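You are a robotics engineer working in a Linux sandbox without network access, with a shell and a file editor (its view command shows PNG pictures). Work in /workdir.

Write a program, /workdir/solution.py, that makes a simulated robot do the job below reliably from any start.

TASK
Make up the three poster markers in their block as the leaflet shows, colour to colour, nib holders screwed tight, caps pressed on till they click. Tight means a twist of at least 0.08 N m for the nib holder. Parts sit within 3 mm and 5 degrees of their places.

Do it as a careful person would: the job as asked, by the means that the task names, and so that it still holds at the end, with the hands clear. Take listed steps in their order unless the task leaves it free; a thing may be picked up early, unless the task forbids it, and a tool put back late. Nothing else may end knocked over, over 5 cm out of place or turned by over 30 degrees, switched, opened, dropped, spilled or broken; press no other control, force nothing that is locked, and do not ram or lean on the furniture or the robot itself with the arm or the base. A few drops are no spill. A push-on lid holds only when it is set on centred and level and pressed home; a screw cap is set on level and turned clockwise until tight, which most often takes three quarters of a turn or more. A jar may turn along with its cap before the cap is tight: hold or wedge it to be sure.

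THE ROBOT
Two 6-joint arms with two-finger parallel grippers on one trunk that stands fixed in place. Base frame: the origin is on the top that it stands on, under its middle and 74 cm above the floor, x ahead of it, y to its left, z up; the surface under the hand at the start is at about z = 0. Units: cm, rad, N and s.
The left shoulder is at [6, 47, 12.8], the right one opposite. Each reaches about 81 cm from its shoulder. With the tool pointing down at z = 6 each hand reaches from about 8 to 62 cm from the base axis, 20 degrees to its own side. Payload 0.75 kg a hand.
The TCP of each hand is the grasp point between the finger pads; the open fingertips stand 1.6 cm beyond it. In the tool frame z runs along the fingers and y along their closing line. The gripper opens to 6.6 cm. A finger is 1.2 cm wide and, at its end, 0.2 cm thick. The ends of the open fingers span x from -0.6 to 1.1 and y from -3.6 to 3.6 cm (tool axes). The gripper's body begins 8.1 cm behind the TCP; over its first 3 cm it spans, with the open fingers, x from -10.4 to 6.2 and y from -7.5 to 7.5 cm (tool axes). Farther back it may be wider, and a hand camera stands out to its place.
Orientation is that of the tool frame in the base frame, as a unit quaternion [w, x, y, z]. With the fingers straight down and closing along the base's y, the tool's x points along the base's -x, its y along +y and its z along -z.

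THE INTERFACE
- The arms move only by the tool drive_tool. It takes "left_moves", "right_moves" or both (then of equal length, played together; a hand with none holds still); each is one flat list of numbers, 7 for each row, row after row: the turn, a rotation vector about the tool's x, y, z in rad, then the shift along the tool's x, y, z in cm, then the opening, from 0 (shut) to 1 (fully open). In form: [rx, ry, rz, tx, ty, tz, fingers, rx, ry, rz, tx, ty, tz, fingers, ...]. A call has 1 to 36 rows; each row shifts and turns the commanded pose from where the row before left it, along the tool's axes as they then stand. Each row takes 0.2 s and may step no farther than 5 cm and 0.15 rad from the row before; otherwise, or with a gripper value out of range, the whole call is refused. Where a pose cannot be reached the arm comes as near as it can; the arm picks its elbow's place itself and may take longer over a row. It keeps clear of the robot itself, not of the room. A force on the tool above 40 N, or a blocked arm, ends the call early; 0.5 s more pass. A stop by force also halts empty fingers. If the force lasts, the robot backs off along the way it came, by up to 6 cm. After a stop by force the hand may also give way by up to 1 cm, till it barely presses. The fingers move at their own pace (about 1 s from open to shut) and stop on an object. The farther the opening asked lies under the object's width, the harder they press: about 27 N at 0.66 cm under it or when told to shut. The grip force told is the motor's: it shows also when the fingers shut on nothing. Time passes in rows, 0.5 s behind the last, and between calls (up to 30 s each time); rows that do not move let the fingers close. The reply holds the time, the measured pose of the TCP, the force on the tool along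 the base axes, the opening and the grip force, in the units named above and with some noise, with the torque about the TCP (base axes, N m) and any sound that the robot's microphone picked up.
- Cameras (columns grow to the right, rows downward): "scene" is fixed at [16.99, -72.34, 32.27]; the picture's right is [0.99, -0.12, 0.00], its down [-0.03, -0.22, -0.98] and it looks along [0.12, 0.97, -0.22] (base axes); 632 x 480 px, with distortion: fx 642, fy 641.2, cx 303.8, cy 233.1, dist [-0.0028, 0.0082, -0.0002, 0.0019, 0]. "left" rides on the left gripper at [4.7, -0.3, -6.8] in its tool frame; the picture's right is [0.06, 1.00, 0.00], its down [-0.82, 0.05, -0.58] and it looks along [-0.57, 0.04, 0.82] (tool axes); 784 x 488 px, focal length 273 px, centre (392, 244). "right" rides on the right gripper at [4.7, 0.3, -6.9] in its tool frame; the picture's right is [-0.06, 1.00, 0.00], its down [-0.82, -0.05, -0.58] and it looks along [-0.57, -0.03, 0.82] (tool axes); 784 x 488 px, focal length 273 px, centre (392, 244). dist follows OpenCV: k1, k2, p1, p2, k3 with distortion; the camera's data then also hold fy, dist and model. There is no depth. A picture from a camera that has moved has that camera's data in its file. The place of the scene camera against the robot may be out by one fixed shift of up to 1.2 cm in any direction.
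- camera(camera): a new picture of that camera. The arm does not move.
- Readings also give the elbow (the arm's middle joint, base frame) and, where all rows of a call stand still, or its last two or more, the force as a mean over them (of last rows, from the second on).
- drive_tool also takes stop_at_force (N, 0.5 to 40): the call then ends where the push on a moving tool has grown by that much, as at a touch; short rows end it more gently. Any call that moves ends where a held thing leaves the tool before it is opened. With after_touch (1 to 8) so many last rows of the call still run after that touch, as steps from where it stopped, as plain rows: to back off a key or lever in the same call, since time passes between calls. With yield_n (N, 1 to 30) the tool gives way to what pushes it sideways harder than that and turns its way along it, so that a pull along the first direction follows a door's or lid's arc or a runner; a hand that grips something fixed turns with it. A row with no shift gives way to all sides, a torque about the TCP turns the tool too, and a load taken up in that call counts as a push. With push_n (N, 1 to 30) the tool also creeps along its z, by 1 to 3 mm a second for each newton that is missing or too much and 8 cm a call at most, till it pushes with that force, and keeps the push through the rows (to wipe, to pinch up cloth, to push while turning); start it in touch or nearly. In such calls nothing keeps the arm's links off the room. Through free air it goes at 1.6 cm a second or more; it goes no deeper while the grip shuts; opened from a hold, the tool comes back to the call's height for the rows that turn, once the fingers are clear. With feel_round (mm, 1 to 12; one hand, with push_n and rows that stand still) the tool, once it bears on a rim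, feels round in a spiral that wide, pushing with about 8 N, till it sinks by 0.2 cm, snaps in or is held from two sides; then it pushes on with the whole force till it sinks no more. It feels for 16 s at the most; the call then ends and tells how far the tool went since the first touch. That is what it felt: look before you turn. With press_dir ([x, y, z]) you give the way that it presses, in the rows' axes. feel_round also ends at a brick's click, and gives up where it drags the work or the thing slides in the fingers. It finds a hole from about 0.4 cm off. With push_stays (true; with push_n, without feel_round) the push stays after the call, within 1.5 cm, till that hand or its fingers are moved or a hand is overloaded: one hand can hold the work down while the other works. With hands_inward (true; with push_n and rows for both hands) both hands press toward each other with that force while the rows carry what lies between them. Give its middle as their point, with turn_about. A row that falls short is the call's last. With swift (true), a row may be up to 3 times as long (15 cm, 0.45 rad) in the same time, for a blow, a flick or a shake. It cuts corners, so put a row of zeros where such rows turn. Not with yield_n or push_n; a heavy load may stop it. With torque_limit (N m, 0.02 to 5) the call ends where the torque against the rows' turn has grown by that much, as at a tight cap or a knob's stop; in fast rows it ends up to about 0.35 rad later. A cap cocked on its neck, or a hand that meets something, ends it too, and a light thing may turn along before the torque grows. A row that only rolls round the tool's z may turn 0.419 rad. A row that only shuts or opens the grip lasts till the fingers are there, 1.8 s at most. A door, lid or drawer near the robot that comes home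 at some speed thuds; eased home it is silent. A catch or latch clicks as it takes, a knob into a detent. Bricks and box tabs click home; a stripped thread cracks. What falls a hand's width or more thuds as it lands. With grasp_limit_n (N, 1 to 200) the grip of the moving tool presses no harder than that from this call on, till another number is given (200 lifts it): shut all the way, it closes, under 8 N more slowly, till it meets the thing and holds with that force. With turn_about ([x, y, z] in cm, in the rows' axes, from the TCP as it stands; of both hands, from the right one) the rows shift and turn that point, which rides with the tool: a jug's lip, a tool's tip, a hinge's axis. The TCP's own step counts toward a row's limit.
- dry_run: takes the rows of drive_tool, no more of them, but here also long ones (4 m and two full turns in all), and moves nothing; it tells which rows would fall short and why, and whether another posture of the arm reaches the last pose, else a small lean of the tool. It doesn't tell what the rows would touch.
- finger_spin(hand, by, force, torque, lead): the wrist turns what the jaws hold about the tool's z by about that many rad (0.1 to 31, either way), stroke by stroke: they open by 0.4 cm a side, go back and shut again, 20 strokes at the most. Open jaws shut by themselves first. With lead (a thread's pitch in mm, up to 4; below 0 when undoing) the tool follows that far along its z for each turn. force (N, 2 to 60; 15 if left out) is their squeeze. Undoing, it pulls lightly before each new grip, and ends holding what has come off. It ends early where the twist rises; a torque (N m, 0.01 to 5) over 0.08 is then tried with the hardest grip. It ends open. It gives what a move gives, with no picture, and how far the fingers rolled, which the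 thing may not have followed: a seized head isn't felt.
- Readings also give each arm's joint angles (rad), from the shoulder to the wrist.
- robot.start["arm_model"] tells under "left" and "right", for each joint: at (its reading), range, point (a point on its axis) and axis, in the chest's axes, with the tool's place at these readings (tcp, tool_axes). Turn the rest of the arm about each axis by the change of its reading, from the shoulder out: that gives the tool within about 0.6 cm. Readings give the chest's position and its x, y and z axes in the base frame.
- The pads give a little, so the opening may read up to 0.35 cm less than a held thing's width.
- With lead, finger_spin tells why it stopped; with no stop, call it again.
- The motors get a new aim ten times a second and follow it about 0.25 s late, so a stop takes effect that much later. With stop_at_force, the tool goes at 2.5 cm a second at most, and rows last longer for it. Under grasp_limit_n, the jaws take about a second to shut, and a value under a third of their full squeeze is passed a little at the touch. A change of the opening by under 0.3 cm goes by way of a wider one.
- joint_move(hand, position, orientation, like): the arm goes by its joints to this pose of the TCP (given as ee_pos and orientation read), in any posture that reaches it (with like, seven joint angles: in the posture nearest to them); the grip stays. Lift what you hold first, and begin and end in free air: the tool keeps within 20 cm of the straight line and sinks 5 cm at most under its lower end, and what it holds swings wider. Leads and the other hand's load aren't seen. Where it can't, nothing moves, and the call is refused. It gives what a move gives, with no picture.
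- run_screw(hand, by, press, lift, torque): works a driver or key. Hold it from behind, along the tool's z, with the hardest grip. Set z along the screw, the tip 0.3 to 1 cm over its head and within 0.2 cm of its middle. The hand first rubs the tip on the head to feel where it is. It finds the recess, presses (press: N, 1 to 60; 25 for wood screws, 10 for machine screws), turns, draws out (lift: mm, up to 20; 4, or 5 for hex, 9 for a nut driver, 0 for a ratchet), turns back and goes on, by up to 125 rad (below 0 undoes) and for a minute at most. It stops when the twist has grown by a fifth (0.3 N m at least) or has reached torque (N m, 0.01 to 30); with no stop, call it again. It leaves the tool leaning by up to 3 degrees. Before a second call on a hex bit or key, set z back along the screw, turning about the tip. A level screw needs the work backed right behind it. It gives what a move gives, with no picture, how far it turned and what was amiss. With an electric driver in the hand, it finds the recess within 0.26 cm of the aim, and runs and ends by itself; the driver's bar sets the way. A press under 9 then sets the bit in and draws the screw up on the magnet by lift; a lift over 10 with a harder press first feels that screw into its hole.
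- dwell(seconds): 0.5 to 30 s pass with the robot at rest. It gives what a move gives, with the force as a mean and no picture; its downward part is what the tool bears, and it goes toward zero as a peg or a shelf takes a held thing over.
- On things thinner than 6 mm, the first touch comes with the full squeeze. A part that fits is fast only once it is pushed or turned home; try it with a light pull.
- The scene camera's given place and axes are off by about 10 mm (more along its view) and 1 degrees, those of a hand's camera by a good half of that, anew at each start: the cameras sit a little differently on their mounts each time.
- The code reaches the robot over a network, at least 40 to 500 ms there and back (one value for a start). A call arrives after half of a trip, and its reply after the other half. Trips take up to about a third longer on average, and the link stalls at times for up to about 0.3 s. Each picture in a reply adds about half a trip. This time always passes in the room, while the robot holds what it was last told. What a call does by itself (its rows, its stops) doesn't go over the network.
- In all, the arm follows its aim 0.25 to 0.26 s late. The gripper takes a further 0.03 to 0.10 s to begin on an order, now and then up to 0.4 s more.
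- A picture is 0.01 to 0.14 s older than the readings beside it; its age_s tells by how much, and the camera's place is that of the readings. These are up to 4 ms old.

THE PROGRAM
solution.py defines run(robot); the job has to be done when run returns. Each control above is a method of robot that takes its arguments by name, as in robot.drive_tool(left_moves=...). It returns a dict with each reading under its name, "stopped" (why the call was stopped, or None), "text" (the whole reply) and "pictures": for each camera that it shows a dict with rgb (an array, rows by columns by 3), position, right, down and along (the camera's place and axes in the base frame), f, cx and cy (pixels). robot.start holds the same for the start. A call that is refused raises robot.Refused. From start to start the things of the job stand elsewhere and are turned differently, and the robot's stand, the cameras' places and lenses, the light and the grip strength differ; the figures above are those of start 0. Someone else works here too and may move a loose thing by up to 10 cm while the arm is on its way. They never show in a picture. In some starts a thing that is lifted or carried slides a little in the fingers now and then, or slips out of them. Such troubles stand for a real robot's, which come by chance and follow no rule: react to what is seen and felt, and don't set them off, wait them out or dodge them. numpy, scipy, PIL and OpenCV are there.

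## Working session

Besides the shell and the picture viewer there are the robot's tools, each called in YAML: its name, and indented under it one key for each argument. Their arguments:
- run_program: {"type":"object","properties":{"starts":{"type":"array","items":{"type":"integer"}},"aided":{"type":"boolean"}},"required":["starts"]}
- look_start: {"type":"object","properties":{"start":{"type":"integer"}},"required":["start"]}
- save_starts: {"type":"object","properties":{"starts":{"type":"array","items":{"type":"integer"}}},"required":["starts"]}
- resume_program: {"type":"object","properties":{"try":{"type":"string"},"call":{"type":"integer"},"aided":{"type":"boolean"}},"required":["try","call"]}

Start 0 reads:
time_s: 0.0
left_ee_pos: [29.55, 19.55, 29.92]
left_orientation: [-0.004, 0.0, 1.0, 0.004]
left_wrist_force: [0.2, -0.4, 0.2]
left_wrist_torque: [-0.04, -0.01, 0.0]
left_gripper_width: 6.59
left_grasp_force: 0.1
left_joint angles: [0.86, 0.047, 0.0, 1.272, 0.0, 1.834, 0.86]
left_elbow: [10.8, 41.39, 42.51]
right_ee_pos: [34.61, -7.58, 22.24]
right_orientation: [-0.004, -0.002, 1.0, -0.005]
right_wrist_force: [0.4, -0.7, 0.5]
right_wrist_torque: [0.01, -0.01, -0.03]
right_gripper_width: 6.59
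right_grasp_force: 0.2
right_joint angles: [0.942, 0.497, 0.0, 0.876, 0.002, 1.782, 0.939]
right_elbow: [17.51, -31.2, 36.3]
chest position: [-0.0, -0.0, 12.8]
chest axes: [[1.0, 0.0004, 0.0], [-0.0004, 1.0, 0.0], [0.0, 0.0, 1.0]]
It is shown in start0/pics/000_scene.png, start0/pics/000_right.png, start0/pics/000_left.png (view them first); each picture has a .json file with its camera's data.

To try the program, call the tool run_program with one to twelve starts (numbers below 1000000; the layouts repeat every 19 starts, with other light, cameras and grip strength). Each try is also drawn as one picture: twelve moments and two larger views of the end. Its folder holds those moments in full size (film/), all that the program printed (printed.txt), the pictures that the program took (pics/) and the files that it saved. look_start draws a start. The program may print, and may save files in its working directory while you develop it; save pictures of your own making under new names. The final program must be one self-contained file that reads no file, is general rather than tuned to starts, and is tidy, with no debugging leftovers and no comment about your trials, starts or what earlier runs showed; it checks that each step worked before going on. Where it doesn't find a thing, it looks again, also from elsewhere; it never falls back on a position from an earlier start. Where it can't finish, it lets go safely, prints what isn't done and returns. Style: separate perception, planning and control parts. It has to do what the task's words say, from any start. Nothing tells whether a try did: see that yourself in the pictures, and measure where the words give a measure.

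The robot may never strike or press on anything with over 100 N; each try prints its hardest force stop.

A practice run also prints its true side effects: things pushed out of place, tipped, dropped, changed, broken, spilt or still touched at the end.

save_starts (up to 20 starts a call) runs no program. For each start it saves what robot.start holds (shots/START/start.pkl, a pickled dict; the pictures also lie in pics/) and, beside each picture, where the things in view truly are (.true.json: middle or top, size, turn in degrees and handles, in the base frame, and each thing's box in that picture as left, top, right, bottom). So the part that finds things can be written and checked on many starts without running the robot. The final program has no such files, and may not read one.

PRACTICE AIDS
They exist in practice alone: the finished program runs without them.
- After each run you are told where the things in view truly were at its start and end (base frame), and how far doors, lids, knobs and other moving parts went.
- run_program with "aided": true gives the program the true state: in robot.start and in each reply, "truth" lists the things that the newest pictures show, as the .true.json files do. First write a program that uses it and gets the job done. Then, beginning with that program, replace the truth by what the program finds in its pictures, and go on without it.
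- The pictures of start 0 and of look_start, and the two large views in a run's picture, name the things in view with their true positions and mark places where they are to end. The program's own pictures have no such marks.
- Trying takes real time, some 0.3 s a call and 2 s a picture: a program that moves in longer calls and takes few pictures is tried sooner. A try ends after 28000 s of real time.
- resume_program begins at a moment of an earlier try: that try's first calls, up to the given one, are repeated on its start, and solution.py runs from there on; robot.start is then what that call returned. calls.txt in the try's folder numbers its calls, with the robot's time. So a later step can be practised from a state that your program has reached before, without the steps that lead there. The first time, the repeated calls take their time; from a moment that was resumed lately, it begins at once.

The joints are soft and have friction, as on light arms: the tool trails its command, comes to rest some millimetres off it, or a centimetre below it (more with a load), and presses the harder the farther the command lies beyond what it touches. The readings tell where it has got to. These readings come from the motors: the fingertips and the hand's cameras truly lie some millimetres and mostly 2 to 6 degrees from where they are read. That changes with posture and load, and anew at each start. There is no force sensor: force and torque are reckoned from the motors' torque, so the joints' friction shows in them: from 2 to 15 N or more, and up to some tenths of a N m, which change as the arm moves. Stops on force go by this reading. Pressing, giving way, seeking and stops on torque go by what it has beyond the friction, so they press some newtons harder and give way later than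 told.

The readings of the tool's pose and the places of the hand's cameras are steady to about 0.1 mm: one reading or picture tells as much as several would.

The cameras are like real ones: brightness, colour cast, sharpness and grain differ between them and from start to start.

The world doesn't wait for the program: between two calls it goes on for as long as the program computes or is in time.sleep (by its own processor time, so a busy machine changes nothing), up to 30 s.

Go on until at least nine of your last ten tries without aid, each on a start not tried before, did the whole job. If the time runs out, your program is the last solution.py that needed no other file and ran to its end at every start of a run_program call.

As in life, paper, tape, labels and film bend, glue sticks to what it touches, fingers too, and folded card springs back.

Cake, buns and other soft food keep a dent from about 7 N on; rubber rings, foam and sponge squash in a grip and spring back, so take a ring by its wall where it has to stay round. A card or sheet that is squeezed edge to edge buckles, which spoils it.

```bash
cd /workdir && ls -laR . | head -60 && cat start0/pics/*.json
```

```text
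.:
total 16
drwxr-xr-x  4 agent agent 4096 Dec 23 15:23 .
drwxr-xr-x 22 root  root  4096 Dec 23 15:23 ..
drwxr-xr-x  2 agent agent 4096 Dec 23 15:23 pics
drwxr-xr-x  3 agent agent 4096 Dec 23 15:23 start0

./pics:
total 8
drwxr-xr-x 2 agent agent 4096 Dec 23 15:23 .
drwxr-xr-x 4 agent agent 4096 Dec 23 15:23 ..

./start0:
total 12
drwxr-xr-x 3 agent agent 4096 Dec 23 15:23 .
drwxr-xr-x 4 agent agent 4096 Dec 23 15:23 ..
drwxr-xr-x 2 agent agent 4096 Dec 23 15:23 pics

./start0/pics:
total 1436
drwxr-xr-x 2 agent agent   4096 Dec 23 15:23 .
drwxr-xr-x 3 agent agent   4096 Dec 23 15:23 ..
-rw-r--r-- 1 agent agent    193 Jan  1  1970 000_left.json
-rw-r--r-- 1 agent agent 458068 Jan  1  1970 000_left.png
-rw-r--r-- 1 agent agent    197 Jan  1  1970 000_right.json
-rw-r--r-- 1 agent agent 592589 Jan  1  1970 000_right.png
-rw-r--r-- 1 agent agent    274 Jan  1  1970 000_scene.json
-rw-r--r-- 1 agent agent 394980 Jan  1  1970 000_scene.png
{"position": [25.0, 19.21, 36.76], "right": [-0.0609, 0.9981, 0.0103], "down": [0.821, 0.0442, 0.5692], "along": [0.5678, 0.0432, -0.8221], "f": 272.8, "cx": 392.0, "cy": 244.0, "age_s": 0.031}{"position": [29.95, -7.25, 29.07], "right": [0.0554, 0.9984, -0.0101], "down": [0.8213, -0.0397, 0.5692], "along": [0.5679, -0.0399, -0.8221], "f": 272.8, "cx": 392.0, "cy": 244.0, "age_s": 0.029}{"position": [16.99, -72.34, 32.27], "right": [0.9922, -0.1245, 0.0], "down": [-0.0274, -0.2181, -0.9755], "along": [0.1214, 0.968, -0.2198], "f": 642.0, "cx": 303.8, "cy": 233.1, "fy": 641.2, "dist": [-0.0028, 0.0082, -0.0002, 0.0019, 0], "model": "radial", "age_s": 0.127}
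```

View /workdir/start0/pics/000_scene.png

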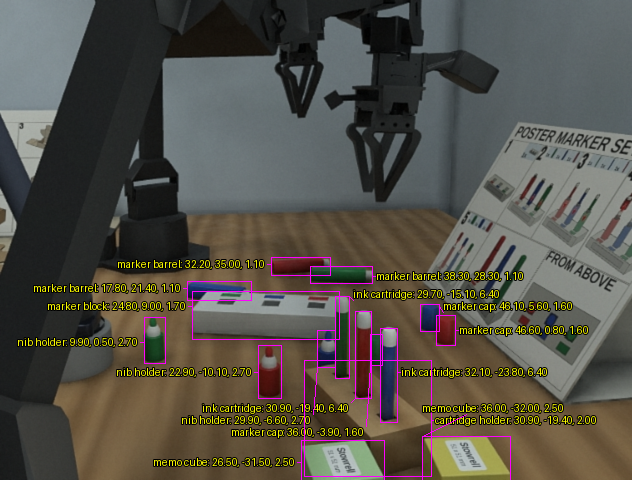

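View /workdir/start0/pics/000_right.png

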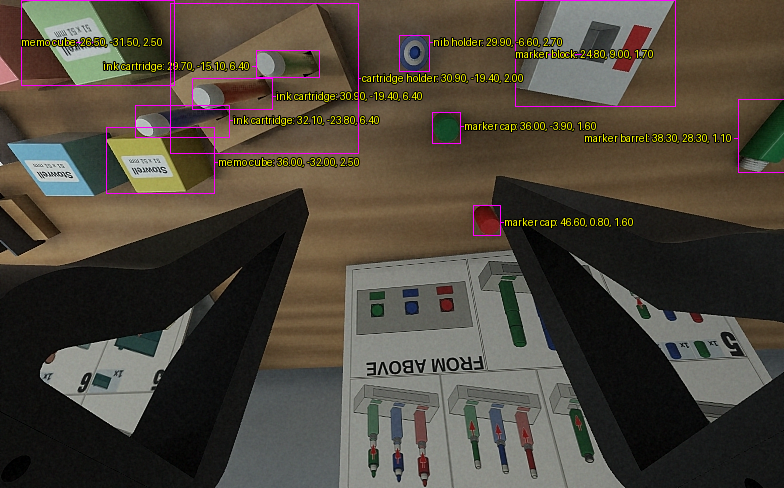

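View /workdir/start0/pics/000_left.png

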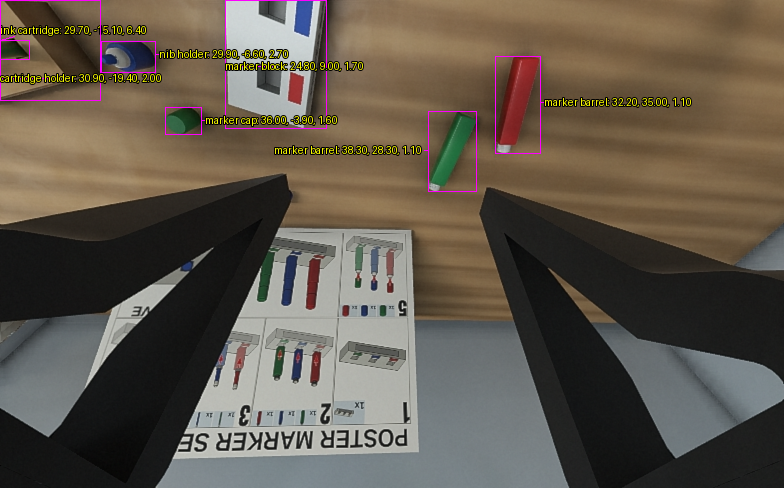

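save_starts:
  starts: [0,1,2,3,4,5,6,7,8,9,10,11,12,13,14,15,16,17,18]

```text
shots/0: start.pkl, pics/000_scene.true.json, pics/000_right.true.json, pics/000_left.true.json
shots/1: start.pkl, pics/000_scene.true.json, pics/000_right.true.json, pics/000_left.true.json
shots/2: start.pkl, pics/000_scene.true.json, pics/000_right.true.json, pics/000_left.true.json
shots/3: start.pkl, pics/000_scene.true.json, pics/000_right.true.json, pics/000_left.true.json
shots/4: start.pkl, pics/000_scene.true.json, pics/000_right.true.json, pics/000_left.true.json
shots/5: start.pkl, pics/000_scene.true.json, pics/000_right.true.json, pics/000_left.true.json
shots/6: start.pkl, pics/000_scene.true.json, pics/000_right.true.json, pics/000_left.true.json
shots/7: start.pkl, pics/000_scene.true.json, pics/000_right.true.json, pics/000_left.true.json
shots/8: start.pkl, pics/000_scene.true.json, pics/000_right.true.json, pics/000_left.true.json
shots/9: start.pkl, pics/000_scene.true.json, pics/000_right.true.json, pics/000_left.true.json
shots/10: start.pkl, pics/000_scene.true.json, pics/000_right.true.json, pics/000_left.true.json
shots/11: start.pkl, pics/000_scene.true.json, pics/000_right.true.json, pics/000_left.true.json
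shots/12: start.pkl, pics/000_scene.true.json, pics/000_right.true.json, pics/000_left.true.json
shots/13: start.pkl, pics/000_scene.true.json, pics/000_right.true.json, pics/000_left.true.json
shots/14: start.pkl, pics/000_scene.true.json, pics/000_right.true.json, pics/000_left.true.json
shots/15: start.pkl, pics/000_scene.true.json, pics/000_right.true.json, pics/000_left.true.json
shots/16: start.pkl, pics/000_scene.true.json, pics/000_right.true.json, pics/000_left.true.json
shots/17: start.pkl, pics/000_scene.true.json, pics/000_right.true.json, pics/000_left.true.json
shots/18: start.pkl, pics/000_scene.true.json, pics/000_right.true.json, pics/000_left.true.json
```

```bash
cd /workdir && nproc && free -g && python3 -c "import sys,numpy,scipy,cv2,PIL; print(sys.version,numpy.__version__,scipy.__version__,cv2.__version__,PIL.__version__)"; pip list 2>/dev/null | head -50; which gcc g++ cc
```

```text
2
               total        used        free      shared  buff/cache   available
Mem:               3           0           3           0           0           3
Swap:              0           0           0
3.13.15 (main, Aug  5 2026, 12:25:43) [GCC 15.3.0] 2.3.5 1.16.1 4.12.0 12.3.0which: no gcc in (/usr/local/sbin:/usr/local/bin:/usr/sbin:/usr/bin:/sbin:/bin)
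which: no g++ in (/usr/local/sbin:/usr/local/bin:/usr/sbin:/usr/bin:/sbin:/bin)
which: no cc in (/usr/local/sbin:/usr/local/bin:/usr/sbin:/usr/bin:/sbin:/bin)
```

```bash
cd /workdir && ls shots/0 shots/0/pics && python3 -c "
import json
for c in ['scene','right','left']:
    d=json.load(open(f'shots/0/pics/000_{c}.true.json'))
    print(c, type(d))
    for e in (d if isinstance(d,list) else d.items()): print('  ',e)
import pickle
s=pickle.load(open('shots/0/start.pkl','rb'))
for k,v in s.items():
    if k=='pictures':
        for c,p in v.items(): print(c,{kk:(vv if kk!='rgb' else vv.shape) for kk,vv in p.items()})
    else: print(k,repr(v))
"
```

```text
shots/0:
pics
start.pkl

shots/0/pics:
000_left.json
000_left.png
000_left.true.json
000_right.json
000_right.png
000_right.true.json
000_scene.json
000_scene.png
000_scene.true.json
scene <class 'dict'>
   ('time_s', 0.0)
   ('things', [{'name': 'marker block', 'centre': [24.8, 9.0, 1.7], 'size': [20.0, 8.0, 3.4], 'yaw': 165.0, 'tilt': 0, 'foot_top_z': [0.0, 3.4], 'box': [192, 291, 339, 339]}, {'name': 'marker barrel', 'centre': [32.2, 35.0, 1.1], 'size': [2.2, 2.2, 10.2], 'yaw': -85.0, 'tilt': 90, 'foot_top_z': [0.0, 2.2], 'box': [271, 257, 330, 275]}, {'name': 'ink cartridge', 'centre': [30.9, -19.4, 6.4], 'size': [1.3, 1.3, 11.5], 'yaw': -75.0, 'tilt': 0, 'foot_top_z': [0.6, 12.1], 'box': [355, 311, 371, 398]}, {'name': 'marker barrel', 'centre': [17.8, 21.4, 1.1], 'size': [2.2, 2.2, 10.2], 'yaw': -116.0, 'tilt': 90, 'foot_top_z': [0.0, 2.2], 'box': [187, 281, 251, 300]}, {'name': 'ink cartridge', 'centre': [32.1, -23.8, 6.4], 'size': [1.3, 1.3, 11.5], 'yaw': -75.0, 'tilt': 0, 'foot_top_z': [0.6, 12.1], 'box': [380, 328, 397, 422]}, {'name': 'marker barrel', 'centre': [38.3, 28.3, 1.1], 'size': [2.2, 2.2, 10.2],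 'yaw': -104.0, 'tilt': 90, 'foot_top_z': [0.0, 2.2], 'box': [310, 266, 372, 283]}, {'name': 'ink cartridge', 'centre': [29.7, -15.1, 6.4], 'size': [1.3, 1.3, 11.5], 'yaw': -75.0, 'tilt': 0, 'foot_top_z': [0.6, 12.1], 'box': [335, 296, 349, 378]}, {'name': 'nib holder', 'centre': [22.9, -10.1, 2.7], 'size': [2.4, 2.4, 5.3], 'yaw': -55.0, 'tilt': 0, 'foot_top_z': [0.0, 5.3], 'box': [258, 345, 281, 398]}, {'name': 'marker cap', 'centre': [46.6, 0.8, 1.6], 'size': [2.3, 2.2, 3.2], 'yaw': 56.0, 'tilt': 0, 'foot_top_z': [0.0, 3.2], 'box': [436, 315, 455, 345]}, {'name': 'nib holder', 'centre': [29.9, -6.6, 2.7], 'size': [2.4, 2.4, 5.3], 'yaw': 134.0, 'tilt': 0, 'foot_top_z': [0.0, 5.3], 'box': [317, 330, 335, 367]}, {'name': 'marker cap', 'centre': [46.1, 5.6, 1.6], 'size': [2.3, 2.2, 3.2], 'yaw': 71.0, 'tilt': 0, 'foot_top_z': [0.0, 3.2], 'box': [420, 304, 439, 331]}, {'name': 'nib holder', 'centre': [9.9, 0.5, 2.7], 'size': [2.4, 2.4, 5.3], 'yaw': 100.0, 'tilt': 0, 'foot_top_z': [0.0, 5.3], 'box': [144, 317, 165, 363]}, {'name': 'marker cap', 'centre': [36.0, -3.9, 1.6], 'size': [2.3, 2.2, 3.2], 'yaw': -21.0, 'tilt': 0, 'foot_top_z': [0.0, 3.2], 'box': [370, 334, 382, 365]}, {'name': 'cartridge holder', 'centre': [30.9, -19.4, 2.0], 'size': [14.0, 6.0, 4.0], 'yaw': -75.0, 'tilt': 0, 'foot_top_z': [0.0, 4.0], 'box': [304, 360, 431, 476]}, {'name': 'memo cube', 'centre': [36.0, -32.0, 2.5], 'size': [5.1, 5.1, 5.0], 'yaw': -94.0, 'tilt': 0, 'foot_top_z': [0.0, 5.0], 'box': [422, 436, 510, 482]}, {'name': 'memo cube', 'centre': [26.5, -31.5, 2.5], 'size': [5.1, 5.1, 5.0], 'yaw': -87.0, 'tilt': 0, 'foot_top_z': [0.0, 5.0], 'box': [301, 440, 384, 482]}])
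right <class 'dict'>
   ('time_s', 0.0)
   ('things', [{'name': 'marker block', 'centre': [24.8, 9.0, 1.7], 'size': [20.0, 8.0, 3.4], 'yaw': 165.0, 'tilt': 0, 'foot_top_z': [0.0, 3.4], 'box': [515, 0, 675, 106]}, {'name': 'marker barrel', 'centre': [32.2, 35.0, 1.1], 'size': [2.2, 2.2, 10.2], 'yaw': -85.0, 'tilt': 90, 'foot_top_z': [0.0, 2.2]}, {'name': 'ink cartridge', 'centre': [30.9, -19.4, 6.4], 'size': [1.3, 1.3, 11.5], 'yaw': -75.0, 'tilt': 0, 'foot_top_z': [0.6, 12.1], 'box': [192, 78, 272, 109]}, {'name': 'marker barrel', 'centre': [17.8, 21.4, 1.1], 'size': [2.2, 2.2, 10.2], 'yaw': -116.0, 'tilt': 90, 'foot_top_z': [0.0, 2.2]}, {'name': 'ink cartridge', 'centre': [32.1, -23.8, 6.4], 'size': [1.3, 1.3, 11.5], 'yaw': -75.0, 'tilt': 0, 'foot_top_z': [0.6, 12.1], 'box': [135, 105, 229, 137]}, {'name': 'marker barrel', 'centre': [38.3, 28.3, 1.1], 'size': [2.2, 2.2, 10.2], 'yaw': -104.0, 'tilt': 90, 'foot_top_z': [0.0, 2.2], 'box': [738, 99, 784, 172]}, {'name': 'ink cartridge', 'centre': [29.7, -15.1, 6.4], 'size': [1.3, 1.3, 11.5], 'yaw': -75.0, 'tilt': 0, 'foot_top_z': [0.6, 12.1], 'box': [256, 50, 319, 77]}, {'name': 'nib holder', 'centre': [22.9, -10.1, 2.7], 'size': [2.4, 2.4, 5.3], 'yaw': -55.0, 'tilt': 0, 'foot_top_z': [0.0, 5.3]}, {'name': 'marker cap', 'centre': [46.6, 0.8, 1.6], 'size': [2.3, 2.2, 3.2], 'yaw': 56.0, 'tilt': 0, 'foot_top_z': [0.0, 3.2], 'box': [473, 205, 500, 235]}, {'name': 'nib holder', 'centre': [29.9, -6.6, 2.7], 'size': [2.4, 2.4, 5.3], 'yaw': 134.0, 'tilt': 0, 'foot_top_z': [0.0, 5.3], 'box': [399, 35, 429, 71]}, {'name': 'marker cap', 'centre': [46.1, 5.6, 1.6], 'size': [2.3, 2.2, 3.2], 'yaw': 71.0, 'tilt': 0, 'foot_top_z': [0.0, 3.2]}, {'name': 'nib holder', 'centre': [9.9, 0.5, 2.7], 'size': [2.4, 2.4, 5.3], 'yaw': 100.0, 'tilt': 0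, 'foot_top_z': [0.0, 5.3]}, {'name': 'marker cap', 'centre': [36.0, -3.9, 1.6], 'size': [2.3, 2.2, 3.2], 'yaw': -21.0, 'tilt': 0, 'foot_top_z': [0.0, 3.2], 'box': [432, 112, 460, 143]}, {'name': 'cartridge holder', 'centre': [30.9, -19.4, 2.0], 'size': [14.0, 6.0, 4.0], 'yaw': -75.0, 'tilt': 0, 'foot_top_z': [0.0, 4.0], 'box': [170, 3, 358, 153]}, {'name': 'memo cube', 'centre': [36.0, -32.0, 2.5], 'size': [5.1, 5.1, 5.0], 'yaw': -94.0, 'tilt': 0, 'foot_top_z': [0.0, 5.0], 'box': [106, 127, 214, 193]}, {'name': 'memo cube', 'centre': [26.5, -31.5, 2.5], 'size': [5.1, 5.1, 5.0], 'yaw': -87.0, 'tilt': 0, 'foot_top_z': [0.0, 5.0], 'box': [21, 0, 174, 85]}])
left <class 'dict'>
   ('time_s', 0.0)
   ('things', [{'name': 'marker block', 'centre': [24.8, 9.0, 1.7], 'size': [20.0, 8.0, 3.4], 'yaw': 165.0, 'tilt': 0, 'foot_top_z': [0.0, 3.4], 'box': [225, 0, 326, 128]}, {'name': 'marker barrel', 'centre': [32.2, 35.0, 1.1], 'size': [2.2, 2.2, 10.2], 'yaw': -85.0, 'tilt': 90, 'foot_top_z': [0.0, 2.2], 'box': [495, 56, 540, 153]}, {'name': 'ink cartridge', 'centre': [30.9, -19.4, 6.4], 'size': [1.3, 1.3, 11.5], 'yaw': -75.0, 'tilt': 0, 'foot_top_z': [0.6, 12.1]}, {'name': 'marker barrel', 'centre': [17.8, 21.4, 1.1], 'size': [2.2, 2.2, 10.2], 'yaw': -116.0, 'tilt': 90, 'foot_top_z': [0.0, 2.2]}, {'name': 'ink cartridge', 'centre': [32.1, -23.8, 6.4], 'size': [1.3, 1.3, 11.5], 'yaw': -75.0, 'tilt': 0, 'foot_top_z': [0.6, 12.1]}, {'name': 'marker barrel', 'centre': [38.3, 28.3, 1.1], 'size': [2.2, 2.2, 10.2], 'yaw': -104.0, 'tilt': 90, 'foot_top_z': [0.0, 2.2], 'box': [428, 111, 476, 191]}, {'name': 'ink cartridge', 'centre': [29.7, -15.1, 6.4], 'size': [1.3, 1.3, 11.5], 'yaw': -75.0, 'tilt': 0, 'foot_top_z': [0.6, 12.1], 'box': [0, 40, 29, 59]}, {'name': 'nib holder', 'centre': [22.9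, -10.1, 2.7], 'size': [2.4, 2.4, 5.3], 'yaw': -55.0, 'tilt': 0, 'foot_top_z': [0.0, 5.3]}, {'name': 'marker cap', 'centre': [46.6, 0.8, 1.6], 'size': [2.3, 2.2, 3.2], 'yaw': 56.0, 'tilt': 0, 'foot_top_z': [0.0, 3.2]}, {'name': 'nib holder', 'centre': [29.9, -6.6, 2.7], 'size': [2.4, 2.4, 5.3], 'yaw': 134.0, 'tilt': 0, 'foot_top_z': [0.0, 5.3], 'box': [101, 41, 155, 72]}, {'name': 'marker cap', 'centre': [46.1, 5.6, 1.6], 'size': [2.3, 2.2, 3.2], 'yaw': 71.0, 'tilt': 0, 'foot_top_z': [0.0, 3.2]}, {'name': 'nib holder', 'centre': [9.9, 0.5, 2.7], 'size': [2.4, 2.4, 5.3], 'yaw': 100.0, 'tilt': 0, 'foot_top_z': [0.0, 5.3]}, {'name': 'marker cap', 'centre': [36.0, -3.9, 1.6], 'size': [2.3, 2.2, 3.2], 'yaw': -21.0, 'tilt': 0, 'foot_top_z': [0.0, 3.2], 'box': [165, 107, 201, 134]}, {'name': 'cartridge holder', 'centre': [30.9, -19.4, 2.0], 'size': [14.0, 6.0, 4.0], 'yaw': -75.0, 'tilt': 0, 'foot_top_z': [0.0, 4.0], 'box': [0, 0, 100, 100]}, {'name': 'memo cube', 'centre': [36.0, -32.0, 2.5], 'size': [5.1, 5.1, 5.0], 'yaw': -94.0, 'tilt': 0, 'foot_top_z': [0.0, 5.0]}, {'name': 'memo cube', 'centre': [26.5, -31.5, 2.5], 'size': [5.1, 5.1, 5.0], 'yaw': -87.0, 'tilt': 0, 'foot_top_z': [0.0, 5.0]}])
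stopped None
text 'time_s: 0.0\nleft_ee_pos: [29.55, 19.55, 29.92]\nleft_orientation: [-0.004, 0.0, 1.0, 0.004]\nleft_wrist_force: [0.2, -0.4, 0.2]\nleft_wrist_torque: [-0.04, -0.01, 0.0]\nleft_gripper_width: 6.59\nleft_grasp_force: 0.1\nleft_joint angles: [0.86, 0.047, 0.0, 1.272, 0.0, 1.834, 0.86]\nleft_elbow: [10.8, 41.39, 42.51]\nright_ee_pos: [34.61, -7.58, 22.24]\nright_orientation: [-0.004, -0.002, 1.0, -0.005]\nright_wrist_force: [0.4, -0.7, 0.5]\nright_wrist_torque: [0.01, -0.01, -0.03]\nright_gripper_width: 6.59\nright_grasp_force: 0.2\nright_joint angles: [0.942, 0.497, 0.0, 0.876, 0.002, 1.782, 0.939]\nright_elbow: [17.51, -31.2, 36.3]\nchest position: [-0.0, -0.0, 12.8]\nchest axes: [[1.0, 0.0004, 0.0], [-0.0004, 1.0, 0.0], [0.0, 0.0, 1.0]]'
time_s 0.0
left_ee_pos [29.55, 19.55, 29.92]
left_orientation [-0.004, 0.0, 1.0, 0.004]
left_wrist_force [0.2, -0.4, 0.2]
left_wrist_torque [-0.04, -0.01, 0.0]
left_gripper_width 6.59
left_grasp_force 0.1
left_joint angles [0.86, 0.047, 0.0, 1.272, 0.0, 1.834, 0.86]
left_elbow [10.8, 41.39, 42.51]
right_ee_pos [34.61, -7.58, 22.24]
right_orientation [-0.004, -0.002, 1.0, -0.005]
right_wrist_force [0.4, -0.7, 0.5]
right_wrist_torque [0.01, -0.01, -0.03]
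right_gripper_width 6.59
right_grasp_force 0.2
right_joint angles [0.942, 0.497, 0.0, 0.876, 0.002, 1.782, 0.939]
right_elbow [17.51, -31.2, 36.3]
chest position [-0.0, -0.0, 12.8]
chest axes [[1.0, 0.0004, 0.0], [-0.0004, 1.0, 0.0], [0.0, 0.0, 1.0]]
scene {'position': array([ 16.99, -72.34,  32.27]), 'right': array([ 0.9922, -0.1245,  0.    ]), 'down': array([-0.0274, -0.2181, -0.9755]), 'along': array([ 0.1214,  0.968 , -0.2198]), 'f': 642.0, 'cx': 303.8, 'cy': 233.1, 'fy': 641.2, 'dist': array([-0.0028,  0.0082, -0.0002,  0.0019,  0.    ]), 'model': 'radial', 'age_s': 0.127, 'rgb': (480, 632, 3)}
right {'position': array([29.95, -7.25, 29.07]), 'right': array([ 0.0554,  0.9984, -0.0101]), 'down': array([ 0.8213, -0.0397,  0.5692]), 'along': array([ 0.5679, -0.0399, -0.8221]), 'f': 272.8, 'cx': 392.0, 'cy': 244.0, 'age_s': 0.029, 'rgb': (488, 784, 3)}
left {'position': array([25.  , 19.21, 36.76]), 'right': array([-0.0609,  0.9981,  0.0103]), 'down': array([0.821 , 0.0442, 0.5692]), 'along': array([ 0.5678,  0.0432, -0.8221]), 'f': 272.8, 'cx': 392.0, 'cy': 244.0, 'age_s': 0.031, 'rgb': (488, 784, 3)}
arm_model {'left': {'at': [0.86115, 0.04765, 0.0, 1.27304, 0.00052, 1.83364, 0.86062], 'range': [[-3.05433, 3.05433], [-1.81514, 1.22173], [0.0, 0.0], [0.03491, 3.10669], [-3.05433, 3.05433], [-1.8326, 2.19911], [-3.05433, 3.05433]], 'point': [[6.0, 47.0, -4.8], [6.0, 47.0, 0.0], [6.0, 47.0, 0.0], [10.81, 41.4, 29.69], [23.43, 26.7, 34.64], [29.74, 19.35, 37.11], [29.65, 19.45, 26.64]], 'axis': [[0.0, 0.0, -1.0], [0.7586, 0.6515, 0.0], [0.0, 0.0, 0.0], [0.7586, 0.6515, 0.0], [-0.6313, 0.735, -0.2475], [0.7587, 0.6514, -0.0005], [0.0087, -0.0094, 0.9999]], 'slides': [False, False, False, False, False, False, False], 'tcp': [29.58, 19.54, 17.14], 'tool_axes': [[-1.0, -0.0001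, 0.0079], [0.0, 1.0, 0.0094], [-0.0079, 0.0094, -0.9999]]}, 'right': {'at': [0.94248, 0.49724, 0.0, 0.87633, 0.00122, 1.78163, 0.93916], 'range': [[-3.05433, 3.05433], [-1.81514, 1.22173], [0.0, 0.0], [0.03491, 3.10669], [-3.05433, 3.05433], [-1.8326, 2.19911], [-3.05433, 3.05433]], 'point': [[6.0, -47.0, -4.8], [6.0, -47.0, 0.0], [6.0, -47.0, 0.0], [17.49, -31.19, 23.53], [29.02, -15.32, 27.45], [34.78, -7.39, 29.4], [34.69, -7.5, 18.93]], 'axis': [[0.0, 0.0, 1.0], [-0.809, 0.5878, 0.0], [0.0, 0.0, 0.0], [-0.809, 0.5878, 0.0], [0.5764, 0.7933, 0.1959], [-0.8091, 0.5876, 0.0012], [-0.009, -0.0103, -0.9999]], 'slides': [False, False, False, False, False, False, False], 'tcp': [34.61, -7.59, 9.43], 'tool_axes': [[-1.0, -0.0027, 0.0082], [-0.0028, 0.9999, -0.0103], [-0.0082, -0.0103, -0.9999]]}}
```

```bash
cd /workdir && python3 -c "
import json,pickle
for s in range(19):
    th={}
    for c in ['scene','right','left']:
        d=json.load(open(f'shots/{s}/pics/000_{c}.true.json'))
        for t in d['things']:
            th[(t['name'],tuple(t['centre']))]=t
    st=pickle.load(open(f'shots/{s}/start.pkl','rb'))
    print('=== ',s, 'L',st['left_ee_pos'],'R',st['right_ee_pos'], 'scene',st['pictures']['scene']['position'], st['pictures']['scene']['f'], st['pictures']['left']['f'], st['pictures']['right']['f'])
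    for k in sorted(th):
        t=th[k]
        if 'memo' in t['name']: continue
        print('   ',t['name'][-9:],t['centre'],t['size'] if s<3 or t['name'] not in ('marker barrel','ink cartridge','nib holder','marker cap') else '',t['yaw'],t['tilt'], {a:b for a,b in t.items() if a not in ('name','centre','size','yaw','tilt','box','foot_top_z')} or '')
"
```

```text
===  0 L [29.55, 19.55, 29.92] R [34.61, -7.58, 22.24] scene [ 16.99 -72.34  32.27] 642.0 272.8 272.8
    ge holder [30.9, -19.4, 2.0] [14.0, 6.0, 4.0] -75.0 0 
    cartridge [29.7, -15.1, 6.4] [1.3, 1.3, 11.5] -75.0 0 
    cartridge [30.9, -19.4, 6.4] [1.3, 1.3, 11.5] -75.0 0 
    cartridge [32.1, -23.8, 6.4] [1.3, 1.3, 11.5] -75.0 0 
    er barrel [17.8, 21.4, 1.1] [2.2, 2.2, 10.2] -116.0 90 
    er barrel [32.2, 35.0, 1.1] [2.2, 2.2, 10.2] -85.0 90 
    er barrel [38.3, 28.3, 1.1] [2.2, 2.2, 10.2] -104.0 90 
    ker block [24.8, 9.0, 1.7] [20.0, 8.0, 3.4] 165.0 0 
    arker cap [36.0, -3.9, 1.6] [2.3, 2.2, 3.2] -21.0 0 
    arker cap [46.1, 5.6, 1.6] [2.3, 2.2, 3.2] 71.0 0 
    arker cap [46.6, 0.8, 1.6] [2.3, 2.2, 3.2] 56.0 0 
    ib holder [9.9, 0.5, 2.7] [2.4, 2.4, 5.3] 100.0 0 
    ib holder [22.9, -10.1, 2.7] [2.4, 2.4, 5.3] -55.0 0 
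    ib holder [29.9, -6.6, 2.7] [2.4, 2.4, 5.3] 134.0 0 
===  1 L [32.58, 13.96, 22.37] R [33.06, -12.64, 22.37] scene [ -5.19  22.04 104.62] 612.8 272.8 272.8
    ge holder [37.9, -11.0, 2.0] [14.0, 6.0, 4.0] -90.0 0 
    cartridge [37.9, -15.5, 6.4] [1.3, 1.3, 11.5] -90.0 0 
    cartridge [37.9, -11.0, 6.4] [1.3, 1.3, 11.5] -90.0 0 
    cartridge [37.9, -6.5, 6.4] [1.3, 1.3, 11.5] -90.0 0 
    er barrel [18.9, 33.8, 1.1] [2.2, 2.2, 10.2] -98.0 90 
    er barrel [19.6, 21.2, 1.1] [2.2, 2.2, 10.2] -100.0 90 
    er barrel [28.8, 41.7, 1.1] [2.2, 2.2, 10.2] -76.0 90 
    ker block [33.0, 8.1, 1.7] [20.0, 8.0, 3.4] -88.0 0 
    arker cap [22.1, -17.5, 1.6] [2.3, 2.2, 3.2] -127.0 0 
    arker cap [22.2, -9.1, 1.6] [2.3, 2.2, 3.2] 58.0 0 
    arker cap [22.9, 11.0, 1.6] [2.3, 2.2, 3.2] -63.0 0 
    ib holder [16.0, -16.0, 2.7] [2.4, 2.4, 5.3] -91.0 0 
    ib holder [24.7, 6.6, 2.7] [2.4, 2.4, 5.3] -1.0 0 
    ib holder [52.7, -23.3, 2.7] [2.4, 2.4, 5.3] -56.0 0 
===  2 L [32.51, 14.04, 25.38] R [37.19, -19.11, 22.38] scene [ 5.02  5.59 99.48] 642.0 272.8 272.8
    ge holder [39.0, -18.5, 2.0] [14.0, 6.0, 4.0] -67.0 0 
    cartridge [37.3, -14.4, 6.4] [1.3, 1.3, 11.5] -67.0 0 
    cartridge [39.0, -18.5, 6.4] [1.3, 1.3, 11.5] -67.0 0 
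    cartridge [40.8, -22.7, 6.4] [1.3, 1.3, 11.5] -67.0 0 
    er barrel [18.5, 28.7, 1.1] [2.2, 2.2, 10.2] -78.0 90 
    er barrel [37.2, 21.1, 1.1] [2.2, 2.2, 10.2] -106.0 90 
    er barrel [40.2, 28.3, 1.1] [2.2, 2.2, 10.2] -114.0 90 
    ker block [28.5, 4.0, 1.7] [20.0, 8.0, 3.4] 128.0 0 
    arker cap [11.5, -10.4, 1.6] [2.3, 2.2, 3.2] 158.0 0 
    arker cap [25.3, -17.3, 1.6] [2.3, 2.2, 3.2] -118.0 0 
    arker cap [47.7, -34.4, 1.6] [2.3, 2.2, 3.2] 178.0 0 
    ib holder [27.9, -10.9, 2.7] [2.4, 2.4, 5.3] -44.0 0 
    ib holder [48.5, -12.6, 2.7] [2.4, 2.4, 5.3] -34.0 0 
    ib holder [49.5, 8.3, 2.7] [2.4, 2.4, 5.3] 32.0 0 
===  3 L [32.34, 26.6, 25.13] R [34.84, -6.35, 22.21] scene [ 1.12  1.93 92.05] 548.2 272.8 272.8
    ge holder [39.9, -15.3, 2.0] [14.0, 6.0, 4.0] -101.0 0 
    cartridge [39.0, -19.7, 6.4]  -101.0 0 
    cartridge [39.9, -15.3, 6.4]  -101.0 0 
    cartridge [40.8, -10.9, 6.4]  -101.0 0 
    er barrel [27.1, 28.3, 1.1]  -90.0 90 
    er barrel [27.7, 39.0, 1.1]  -97.0 90 
    er barrel [42.2, 26.0, 1.1]  -88.0 90 
    ker block [27.3, 15.3, 1.7] [20.0, 8.0, 3.4] -21.0 0 
    arker cap [23.5, 4.3, 1.6]  93.0 0 
    arker cap [29.3, -15.1, 1.6]  156.0 0 
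    arker cap [36.3, 0.1, 1.6]  -60.0 0 
    ib holder [15.5, -10.4, 2.7]  -173.0 0 
    ib holder [25.6, -6.2, 2.7]  156.0 0 
    ib holder [31.0, 3.8, 2.7]  -161.0 0 
===  4 L [33.44, 11.74, 22.32] R [35.97, -21.36, 22.43] scene [-12.76  22.97 127.53] 659.1 272.8 272.8
    ge holder [39.9, -18.0, 2.0] [14.0, 6.0, 4.0] -99.0 0 
    cartridge [39.2, -22.4, 6.4]  -99.0 0 
    cartridge [39.9, -18.0, 6.4]  -99.0 0 
    cartridge [40.6, -13.5, 6.4]  -99.0 0 
    er barrel [19.5, 14.3, 1.1]  -63.0 90 
    er barrel [34.2, 11.0, 1.1]  -55.0 90 
    er barrel [37.8, 34.5, 1.1]  -73.0 90 
    ker block [26.7, -7.9, 1.7] [20.0, 8.0, 3.4] -71.0 0 
    arker cap [9.2, -16.1, 1.6]  25.0 0 
    arker cap [46.7, -6.9, 1.6]  52.0 0 
    arker cap [47.9, -21.2, 1.6]  86.0 0 
    ib holder [20.4, 7.2, 2.7]  99.0 0 
    ib holder [35.3, 17.9, 2.7]  9.0 0 
    ib holder [39.8, 3.9, 2.7]  59.0 0 
===  5 L [31.88, 15.52, 22.38] R [33.62, -11.13, 22.3] scene [-1.6100e+01  1.3000e-01  1.3192e+02] 659.1 272.8 272.8
    ge holder [41.5, -11.2, 2.0] [14.0, 6.0, 4.0] -86.0 0 
    cartridge [41.2, -6.8, 6.4]  -86.0 0 
    cartridge [41.5, -11.2, 6.4]  -86.0 0 
    cartridge [41.9, -15.7, 6.4]  -86.0 0 
    er barrel [19.8, 33.8, 1.1]  -78.0 90 
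    er barrel [32.8, 33.4, 1.1]  -110.0 90 
    er barrel [33.3, 22.2, 1.1]  -98.0 90 
    ker block [14.6, -2.6, 1.7] [20.0, 8.0, 3.4] -71.0 0 
    arker cap [33.6, -9.1, 1.6]  130.0 0 
    arker cap [42.5, 0.1, 1.6]  63.0 0 
    arker cap [46.5, 8.9, 1.6]  -122.0 0 
    ib holder [12.5, -21.1, 2.7]  153.0 0 
    ib holder [17.5, 14.1, 2.7]  -122.0 0 
    ib holder [35.4, 3.9, 2.7]  162.0 0 
===  6 L [32.2, 26.78, 25.37] R [35.3, -3.2, 22.1] scene [-4.000e-02  1.008e+01  9.305e+01] 521.0 272.8 272.8
    ge holder [40.4, -9.7, 2.0] [14.0, 6.0, 4.0] -91.0 0 
    cartridge [40.3, -14.2, 6.4]  -91.0 0 
    cartridge [40.4, -9.7, 6.4]  -91.0 0 
    cartridge [40.5, -5.2, 6.4]  -91.0 0 
    er barrel [20.3, 35.3, 1.1]  -75.0 90 
    er barrel [34.5, 46.1, 1.1]  -80.0 90 
    er barrel [39.8, 31.4, 1.1]  -92.0 90 
    ker block [20.0, 17.5, 1.7] [20.0, 8.0, 3.4] -52.0 0 
    arker cap [30.9, -3.6, 1.6]  53.0 0 
    arker cap [37.6, 2.6, 1.6]  18.0 0 
    arker cap [48.2, 22.9, 1.6]  56.0 0 
    ib holder [36.8, 22.5, 2.7]  -3.0 0 
    ib holder [39.0, 13.2, 2.7]  146.0 0 
    ib holder [48.2, 14.5, 2.7]  -158.0 0 
===  7 L [32.41, 14.43, 27.62] R [34.81, -6.8, 24.95] scene [-3.67  6.99 95.31] 659.1 272.8 272.8
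    ge holder [33.1, -14.7, 2.0] [14.0, 6.0, 4.0] -86.0 0 
    cartridge [32.7, -10.2, 6.4]  -86.0 0 
    cartridge [33.1, -14.7, 6.4]  -86.0 0 
    cartridge [33.4, -19.2, 6.4]  -86.0 0 
    er barrel [20.0, 33.6, 1.1]  -115.0 90 
    er barrel [25.8, 22.0, 1.1]  -84.0 90 
    er barrel [32.5, 28.4, 1.1]  -102.0 90 
    ker block [22.8, 8.2, 1.7] [20.0, 8.0, 3.4] -83.0 0 
    arker cap [26.3, -23.6, 1.6]  154.0 0 
    arker cap [35.3, -1.2, 1.6]  -9.0 0 
    arker cap [36.0, 3.3, 1.6]  -167.0 0 
    r leaflet [51.9, 16.7, 13.3] [42.0, 19.3, 26.5] -95.0 0 
    ib holder [7.0, 9.7, 2.7]  -151.0 0 
    ib holder [23.2, -9.0, 2.7]  -66.0 0 
    ib holder [40.2, -19.2, 2.7]  -16.0 0 
===  8 L [33.89, 24.51, 22.46] R [34.71, -6.87, 22.2] scene [ -1.3   42.95 124.04] 659.1 272.8 272.8
    ge holder [32.7, -17.5, 2.0] [14.0, 6.0, 4.0] -63.0 0 
    cartridge [30.6, -13.5, 6.4]  -63.0 0 
    cartridge [32.7, -17.5, 6.4]  -63.0 0 
    cartridge [34.7, -21.5, 6.4]  -63.0 0 
    er barrel [19.2, 31.5, 1.1]  -81.0 90 
    er barrel [33.6, 26.5, 1.1]  -90.0 90 
    er barrel [35.4, 17.7, 1.1]  -77.0 90 
    ker block [39.3, 9.0, 1.7] [20.0, 8.0, 3.4] -4.0 0 
    arker cap [16.4, -4.3, 1.6]  166.0 0 
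    arker cap [21.5, -13.2, 1.6]  87.0 0 
    arker cap [22.6, 0.5, 1.6]  114.0 0 
    ib holder [17.9, 21.4, 2.7]  -101.0 0 
    ib holder [43.2, -11.4, 2.7]  -92.0 0 
    ib holder [45.0, -1.3, 2.7]  92.0 0 
===  9 L [32.1, 32.29, 27.34] R [35.28, -3.16, 22.09] scene [ -3.27  18.95 104.4 ] 629.6 272.8 272.8
    ge holder [37.3, -2.1, 2.0] [14.0, 6.0, 4.0] -98.0 0 
    cartridge [36.7, -6.6, 6.4]  -98.0 0 
    cartridge [37.3, -2.1, 6.4]  -98.0 0 
    cartridge [37.9, 2.3, 6.4]  -98.0 0 
    er barrel [22.7, 33.7, 1.1]  -61.0 90 
    er barrel [27.5, 26.6, 1.1]  -90.0 90 
    er barrel [37.9, 40.1, 1.1]  -98.0 90 
    ker block [26.9, 16.7, 1.7] [20.0, 8.0, 3.4] -19.0 0 
    arker cap [17.9, -3.5, 1.6]  157.0 0 
    arker cap [18.5, 5.9, 1.6]  33.0 0 
    arker cap [28.8, -0.4, 1.6]  136.0 0 
    r leaflet [62.3, -2.1, 13.3] [42.0, 19.3, 26.5] -92.0 0 
    ib holder [10.9, -8.0, 2.7]  -159.0 0 
    ib holder [26.5, 6.3, 2.7]  2.0 0 
    ib holder [37.0, 27.2, 2.7]  67.0 0 
===  10 L [35.25, 3.76, 22.12] R [38.5, -33.48, 22.42] scene [ 6.87  6.8  99.06] 430.8 272.8 272.8
    ge holder [31.1, -22.6, 2.0] [14.0, 6.0, 4.0] -94.0 0 
    cartridge [30.8, -27.1, 6.4]  -94.0 0 
    cartridge [31.1, -22.6, 6.4]  -94.0 0 
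    cartridge [31.4, -18.1, 6.4]  -94.0 0 
    er barrel [26.2, 30.2, 1.1]  -88.0 90 
    er barrel [28.2, 10.6, 1.1]  -95.0 90 
    er barrel [32.8, 23.6, 1.1]  -88.0 90 
    ker block [13.8, 1.5, 1.7] [20.0, 8.0, 3.4] 92.0 0 
    arker cap [12.4, -34.2, 1.6]  60.0 0 
    arker cap [19.9, -30.5, 1.6]  -167.0 0 
    arker cap [23.6, -2.2, 1.6]  -155.0 0 
    ib holder [21.9, -22.6, 2.7]  135.0 0 
    ib holder [32.9, 0.3, 2.7]  118.0 0 
    ib holder [39.3, 2.1, 2.7]  -15.0 0 
===  11 L [35.41, 32.11, 30.1] R [28.92, -2.31, 22.22] scene [  1.   -18.14 102.4 ] 620.5 272.8 272.8
    ge holder [35.0, -15.6, 2.0] [14.0, 6.0, 4.0] -118.0 0 
    cartridge [32.9, -19.6, 6.4]  -118.0 0 
    cartridge [35.0, -15.6, 6.4]  -118.0 0 
    cartridge [37.1, -11.6, 6.4]  -118.0 0 
    er barrel [14.4, 29.0, 1.1]  -114.0 90 
    er barrel [29.3, 33.5, 1.1]  -74.0 90 
    er barrel [35.3, 23.4, 1.1]  -90.0 90 
    ker block [12.0, 13.0, 1.7] [20.0, 8.0, 3.4] 178.0 0 
    arker cap [18.6, 21.9, 1.6]  91.0 0 
    arker cap [40.6, 1.8, 1.6]  -6.0 0 
    arker cap [42.9, -28.1, 1.6]  48.0 0 
    r leaflet [57.7, 0.2, 13.3] [42.0, 19.3, 26.5] -89.0 0 
    ib holder [17.6, 3.6, 2.7]  34.0 0 
    ib holder [24.1, -11.9, 2.7]  -10.0 0 
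    ib holder [24.5, 1.4, 2.7]  -116.0 0 
===  12 L [27.53, 9.2, 27.54] R [36.49, -20.38, 22.46] scene [-11.16  24.75 126.47] 659.1 272.8 272.8
    ge holder [36.3, -23.0, 2.0] [14.0, 6.0, 4.0] -87.0 0 
    cartridge [36.0, -18.5, 6.4]  -87.0 0 
    cartridge [36.3, -23.0, 6.4]  -87.0 0 
    cartridge [36.5, -27.5, 6.4]  -87.0 0 
    er barrel [19.6, 24.7, 1.1]  -105.0 90 
    er barrel [21.4, 16.4, 1.1]  -76.0 90 
    er barrel [37.7, 30.1, 1.1]  -107.0 90 
    ker block [19.4, -1.1, 1.7] [20.0, 8.0, 3.4] 5.0 0 
    arker cap [15.7, -13.9, 1.6]  58.0 0 
    arker cap [19.8, 7.6, 1.6]  42.0 0 
    arker cap [25.1, -12.3, 1.6]  -57.0 0 
    ib holder [22.3, -17.8, 2.7]  61.0 0 
    ib holder [32.6, 8.9, 2.7]  124.0 0 
    ib holder [37.2, -3.8, 2.7]  131.0 0 
===  13 L [32.13, 14.92, 22.34] R [33.83, -10.46, 22.32] scene [-26.95  53.73  58.53] 607.3 272.8 272.8
    ge holder [26.3, -9.5, 2.0] [14.0, 6.0, 4.0] -99.0 0 
    cartridge [25.6, -14.0, 6.4]  -99.0 0 
    cartridge [26.3, -9.5, 6.4]  -99.0 0 
    cartridge [27.1, -5.1, 6.4]  -99.0 0 
    er barrel [14.6, 35.0, 1.1]  -95.0 90 
    er barrel [20.0, 25.9, 1.1]  -86.0 90 
    er barrel [35.3, 25.4, 1.1]  -119.0 90 
    ker block [27.5, 6.9, 1.7] [20.0, 8.0, 3.4] 164.0 0 
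    arker cap [10.0, 3.1, 1.6]  -132.0 0 
    arker cap [10.1, -14.1, 1.6]  -172.0 0 
    arker cap [18.8, -11.8, 1.6]  -152.0 0 
    ib holder [12.8, -5.9, 2.7]  11.0 0 
    ib holder [44.8, -21.9, 2.7]  -62.0 0 
    ib holder [45.7, -8.5, 2.7]  -75.0 0 
===  14 L [29.91, 19.09, 29.53] R [34.67, -7.36, 22.18] scene [-43.51 -60.29  75.98] 659.1 272.8 272.8
    ge holder [35.2, -12.4, 2.0] [14.0, 6.0, 4.0] -100.0 0 
    cartridge [34.5, -16.8, 6.4]  -100.0 0 
    cartridge [35.2, -12.4, 6.4]  -100.0 0 
    cartridge [36.0, -8.0, 6.4]  -100.0 0 
    er barrel [15.4, 31.7, 1.1]  -103.0 90 
    er barrel [29.7, 23.8, 1.1]  -105.0 90 
    er barrel [34.5, 31.9, 1.1]  -126.0 90 
    ker block [28.6, 13.5, 1.7] [20.0, 8.0, 3.4] 165.0 0 
    arker cap [12.4, -18.8, 1.6]  61.0 0 
    arker cap [21.7, -14.7, 1.6]  42.0 0 
    arker cap [47.1, -12.3, 1.6]  1.0 0 
    r leaflet [51.7, 16.0, 13.3] [42.0, 19.3, 26.5] -92.0 0 
    ib holder [20.9, -2.3, 2.7]  111.0 0 
    ib holder [28.0, -2.4, 2.7]  -21.0 0 
    ib holder [33.3, 2.7, 2.7]  -136.0 0 
===  15 L [31.15, 16.81, 24.58] R [32.07, -15.13, 22.45] scene [  0.82  14.47 102.98] 648.9 272.8 272.8
    ge holder [36.8, -17.0, 2.0] [14.0, 6.0, 4.0] -90.0 0 
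    cartridge [36.8, -17.0, 6.4]  -90.0 0 
    cartridge [36.8, -12.5, 6.4]  -90.0 0 
    cartridge [36.9, -21.5, 6.4]  -90.0 0 
    er barrel [12.8, 22.7, 1.1]  -92.0 90 
    er barrel [22.1, 30.0, 1.1]  -110.0 90 
    er barrel [31.1, 20.0, 1.1]  -104.0 90 
    ker block [27.9, 10.7, 1.7] [20.0, 8.0, 3.4] -174.0 0 
    arker cap [19.8, -5.3, 1.6]  13.0 0 
    arker cap [28.9, -11.2, 1.6]  -1.0 0 
    arker cap [39.5, -33.9, 1.6]  -169.0 0 
    ib holder [13.8, -12.1, 2.7]  85.0 0 
    ib holder [32.2, -4.0, 2.7]  128.0 0 
    ib holder [38.1, 0.8, 2.7]  -159.0 0 
===  16 L [27.76, 8.45, 27.33] R [36.96, -19.57, 22.44] scene [ -9.71 -40.8   80.9 ] 630.1 272.8 272.8
    ge holder [29.5, -13.4, 2.0] [14.0, 6.0, 4.0] -88.0 0 
    cartridge [29.3, -8.9, 6.4]  -88.0 0 
    cartridge [29.5, -13.4, 6.4]  -88.0 0 
    cartridge [29.6, -17.9, 6.4]  -88.0 0 
    er barrel [17.9, 24.1, 1.1]  -68.0 90 
    er barrel [26.9, 31.7, 1.1]  -92.0 90 
    er barrel [28.2, 14.6, 1.1]  -122.0 90 
    ker block [14.4, 1.2, 1.7] [20.0, 8.0, 3.4] -77.0 0 
    arker cap [34.7, 4.2, 1.6]  -175.0 0 
    arker cap [36.5, -15.0, 1.6]  40.0 0 
    arker cap [38.2, -0.4, 1.6]  49.0 0 
    r leaflet [55.1, -7.2, 13.3] [42.0, 19.3, 26.5] -99.0 0 
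    ib holder [15.9, -28.9, 2.7]  69.0 0 
    ib holder [30.0, 4.4, 2.7]  -121.0 0 
    ib holder [33.4, -28.2, 2.7]  121.0 0 
===  17 L [32.73, 13.54, 22.36] R [33.57, -11.14, 22.37] scene [ -9.59 -55.75 105.07] 659.1 272.8 272.8
    ge holder [40.3, -19.4, 2.0] [14.0, 6.0, 4.0] -84.0 0 
    cartridge [39.8, -14.9, 6.4]  -84.0 0 
    cartridge [40.3, -19.4, 6.4]  -84.0 0 
    cartridge [40.7, -23.9, 6.4]  -84.0 0 
    er barrel [22.1, 30.4, 1.1]  -100.0 90 
    er barrel [27.4, 21.9, 1.1]  -105.0 90 
    er barrel [36.0, 34.4, 1.1]  -110.0 90 
    ker block [33.5, 3.1, 1.7] [20.0, 8.0, 3.4] 82.0 0 
    arker cap [7.2, -10.2, 1.6]  87.0 0 
    arker cap [12.3, -15.1, 1.6]  118.0 0 
    arker cap [23.0, -7.0, 1.6]  132.0 0 
    ib holder [18.2, -0.2, 2.7]  -128.0 0 
    ib holder [45.2, 15.8, 2.7]  30.0 0 
    ib holder [47.6, -13.5, 2.7]  -108.0 0 
===  18 L [39.53, 46.95, 20.4] R [26.6, -32.35, 33.08] scene [  3.66  10.02 107.56] 493.3 272.8 272.8
    ge holder [37.7, -21.9, 2.0] [14.0, 6.0, 4.0] -100.0 0 
    cartridge [36.9, -26.3, 6.4]  -100.0 0 
    cartridge [37.7, -21.9, 6.4]  -100.0 0 
    cartridge [38.5, -17.5, 6.4]  -100.0 0 
    er barrel [17.7, 17.8, 1.1]  -69.0 90 
    er barrel [18.4, 7.9, 1.1]  -80.0 90 
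    er barrel [34.0, 17.6, 1.1]  -99.0 90 
    ker block [12.5, -22.2, 1.7] [20.0, 8.0, 3.4] -65.0 0 
    arker cap [26.3, -14.9, 1.6]  -116.0 0 
    arker cap [27.4, -9.2, 1.6]  -50.0 0 
    arker cap [33.3, -7.3, 1.6]  136.0 0 
    ib holder [25.4, -1.5, 2.7]  -19.0 0 
    ib holder [32.1, 5.0, 2.7]  -73.0 0 
    ib holder [42.9, -0.4, 2.7]  -123.0 0 
```

```bash
cd /workdir && mkdir -p view && python3 -c "
import cv2,numpy as np
for k,rng in enumerate([range(0,9),range(9,18)]):
    ims=[cv2.resize(cv2.imread(f'shots/{s}/pics/000_scene.png'),(632,480)) for s in rng]
    rows=[np.hstack(ims[i*3:i*3+3]) for i in range(3)]
    cv2.imwrite(f'view/scenes{k}.png',np.vstack(rows))
"
```

```text
(no output)
```

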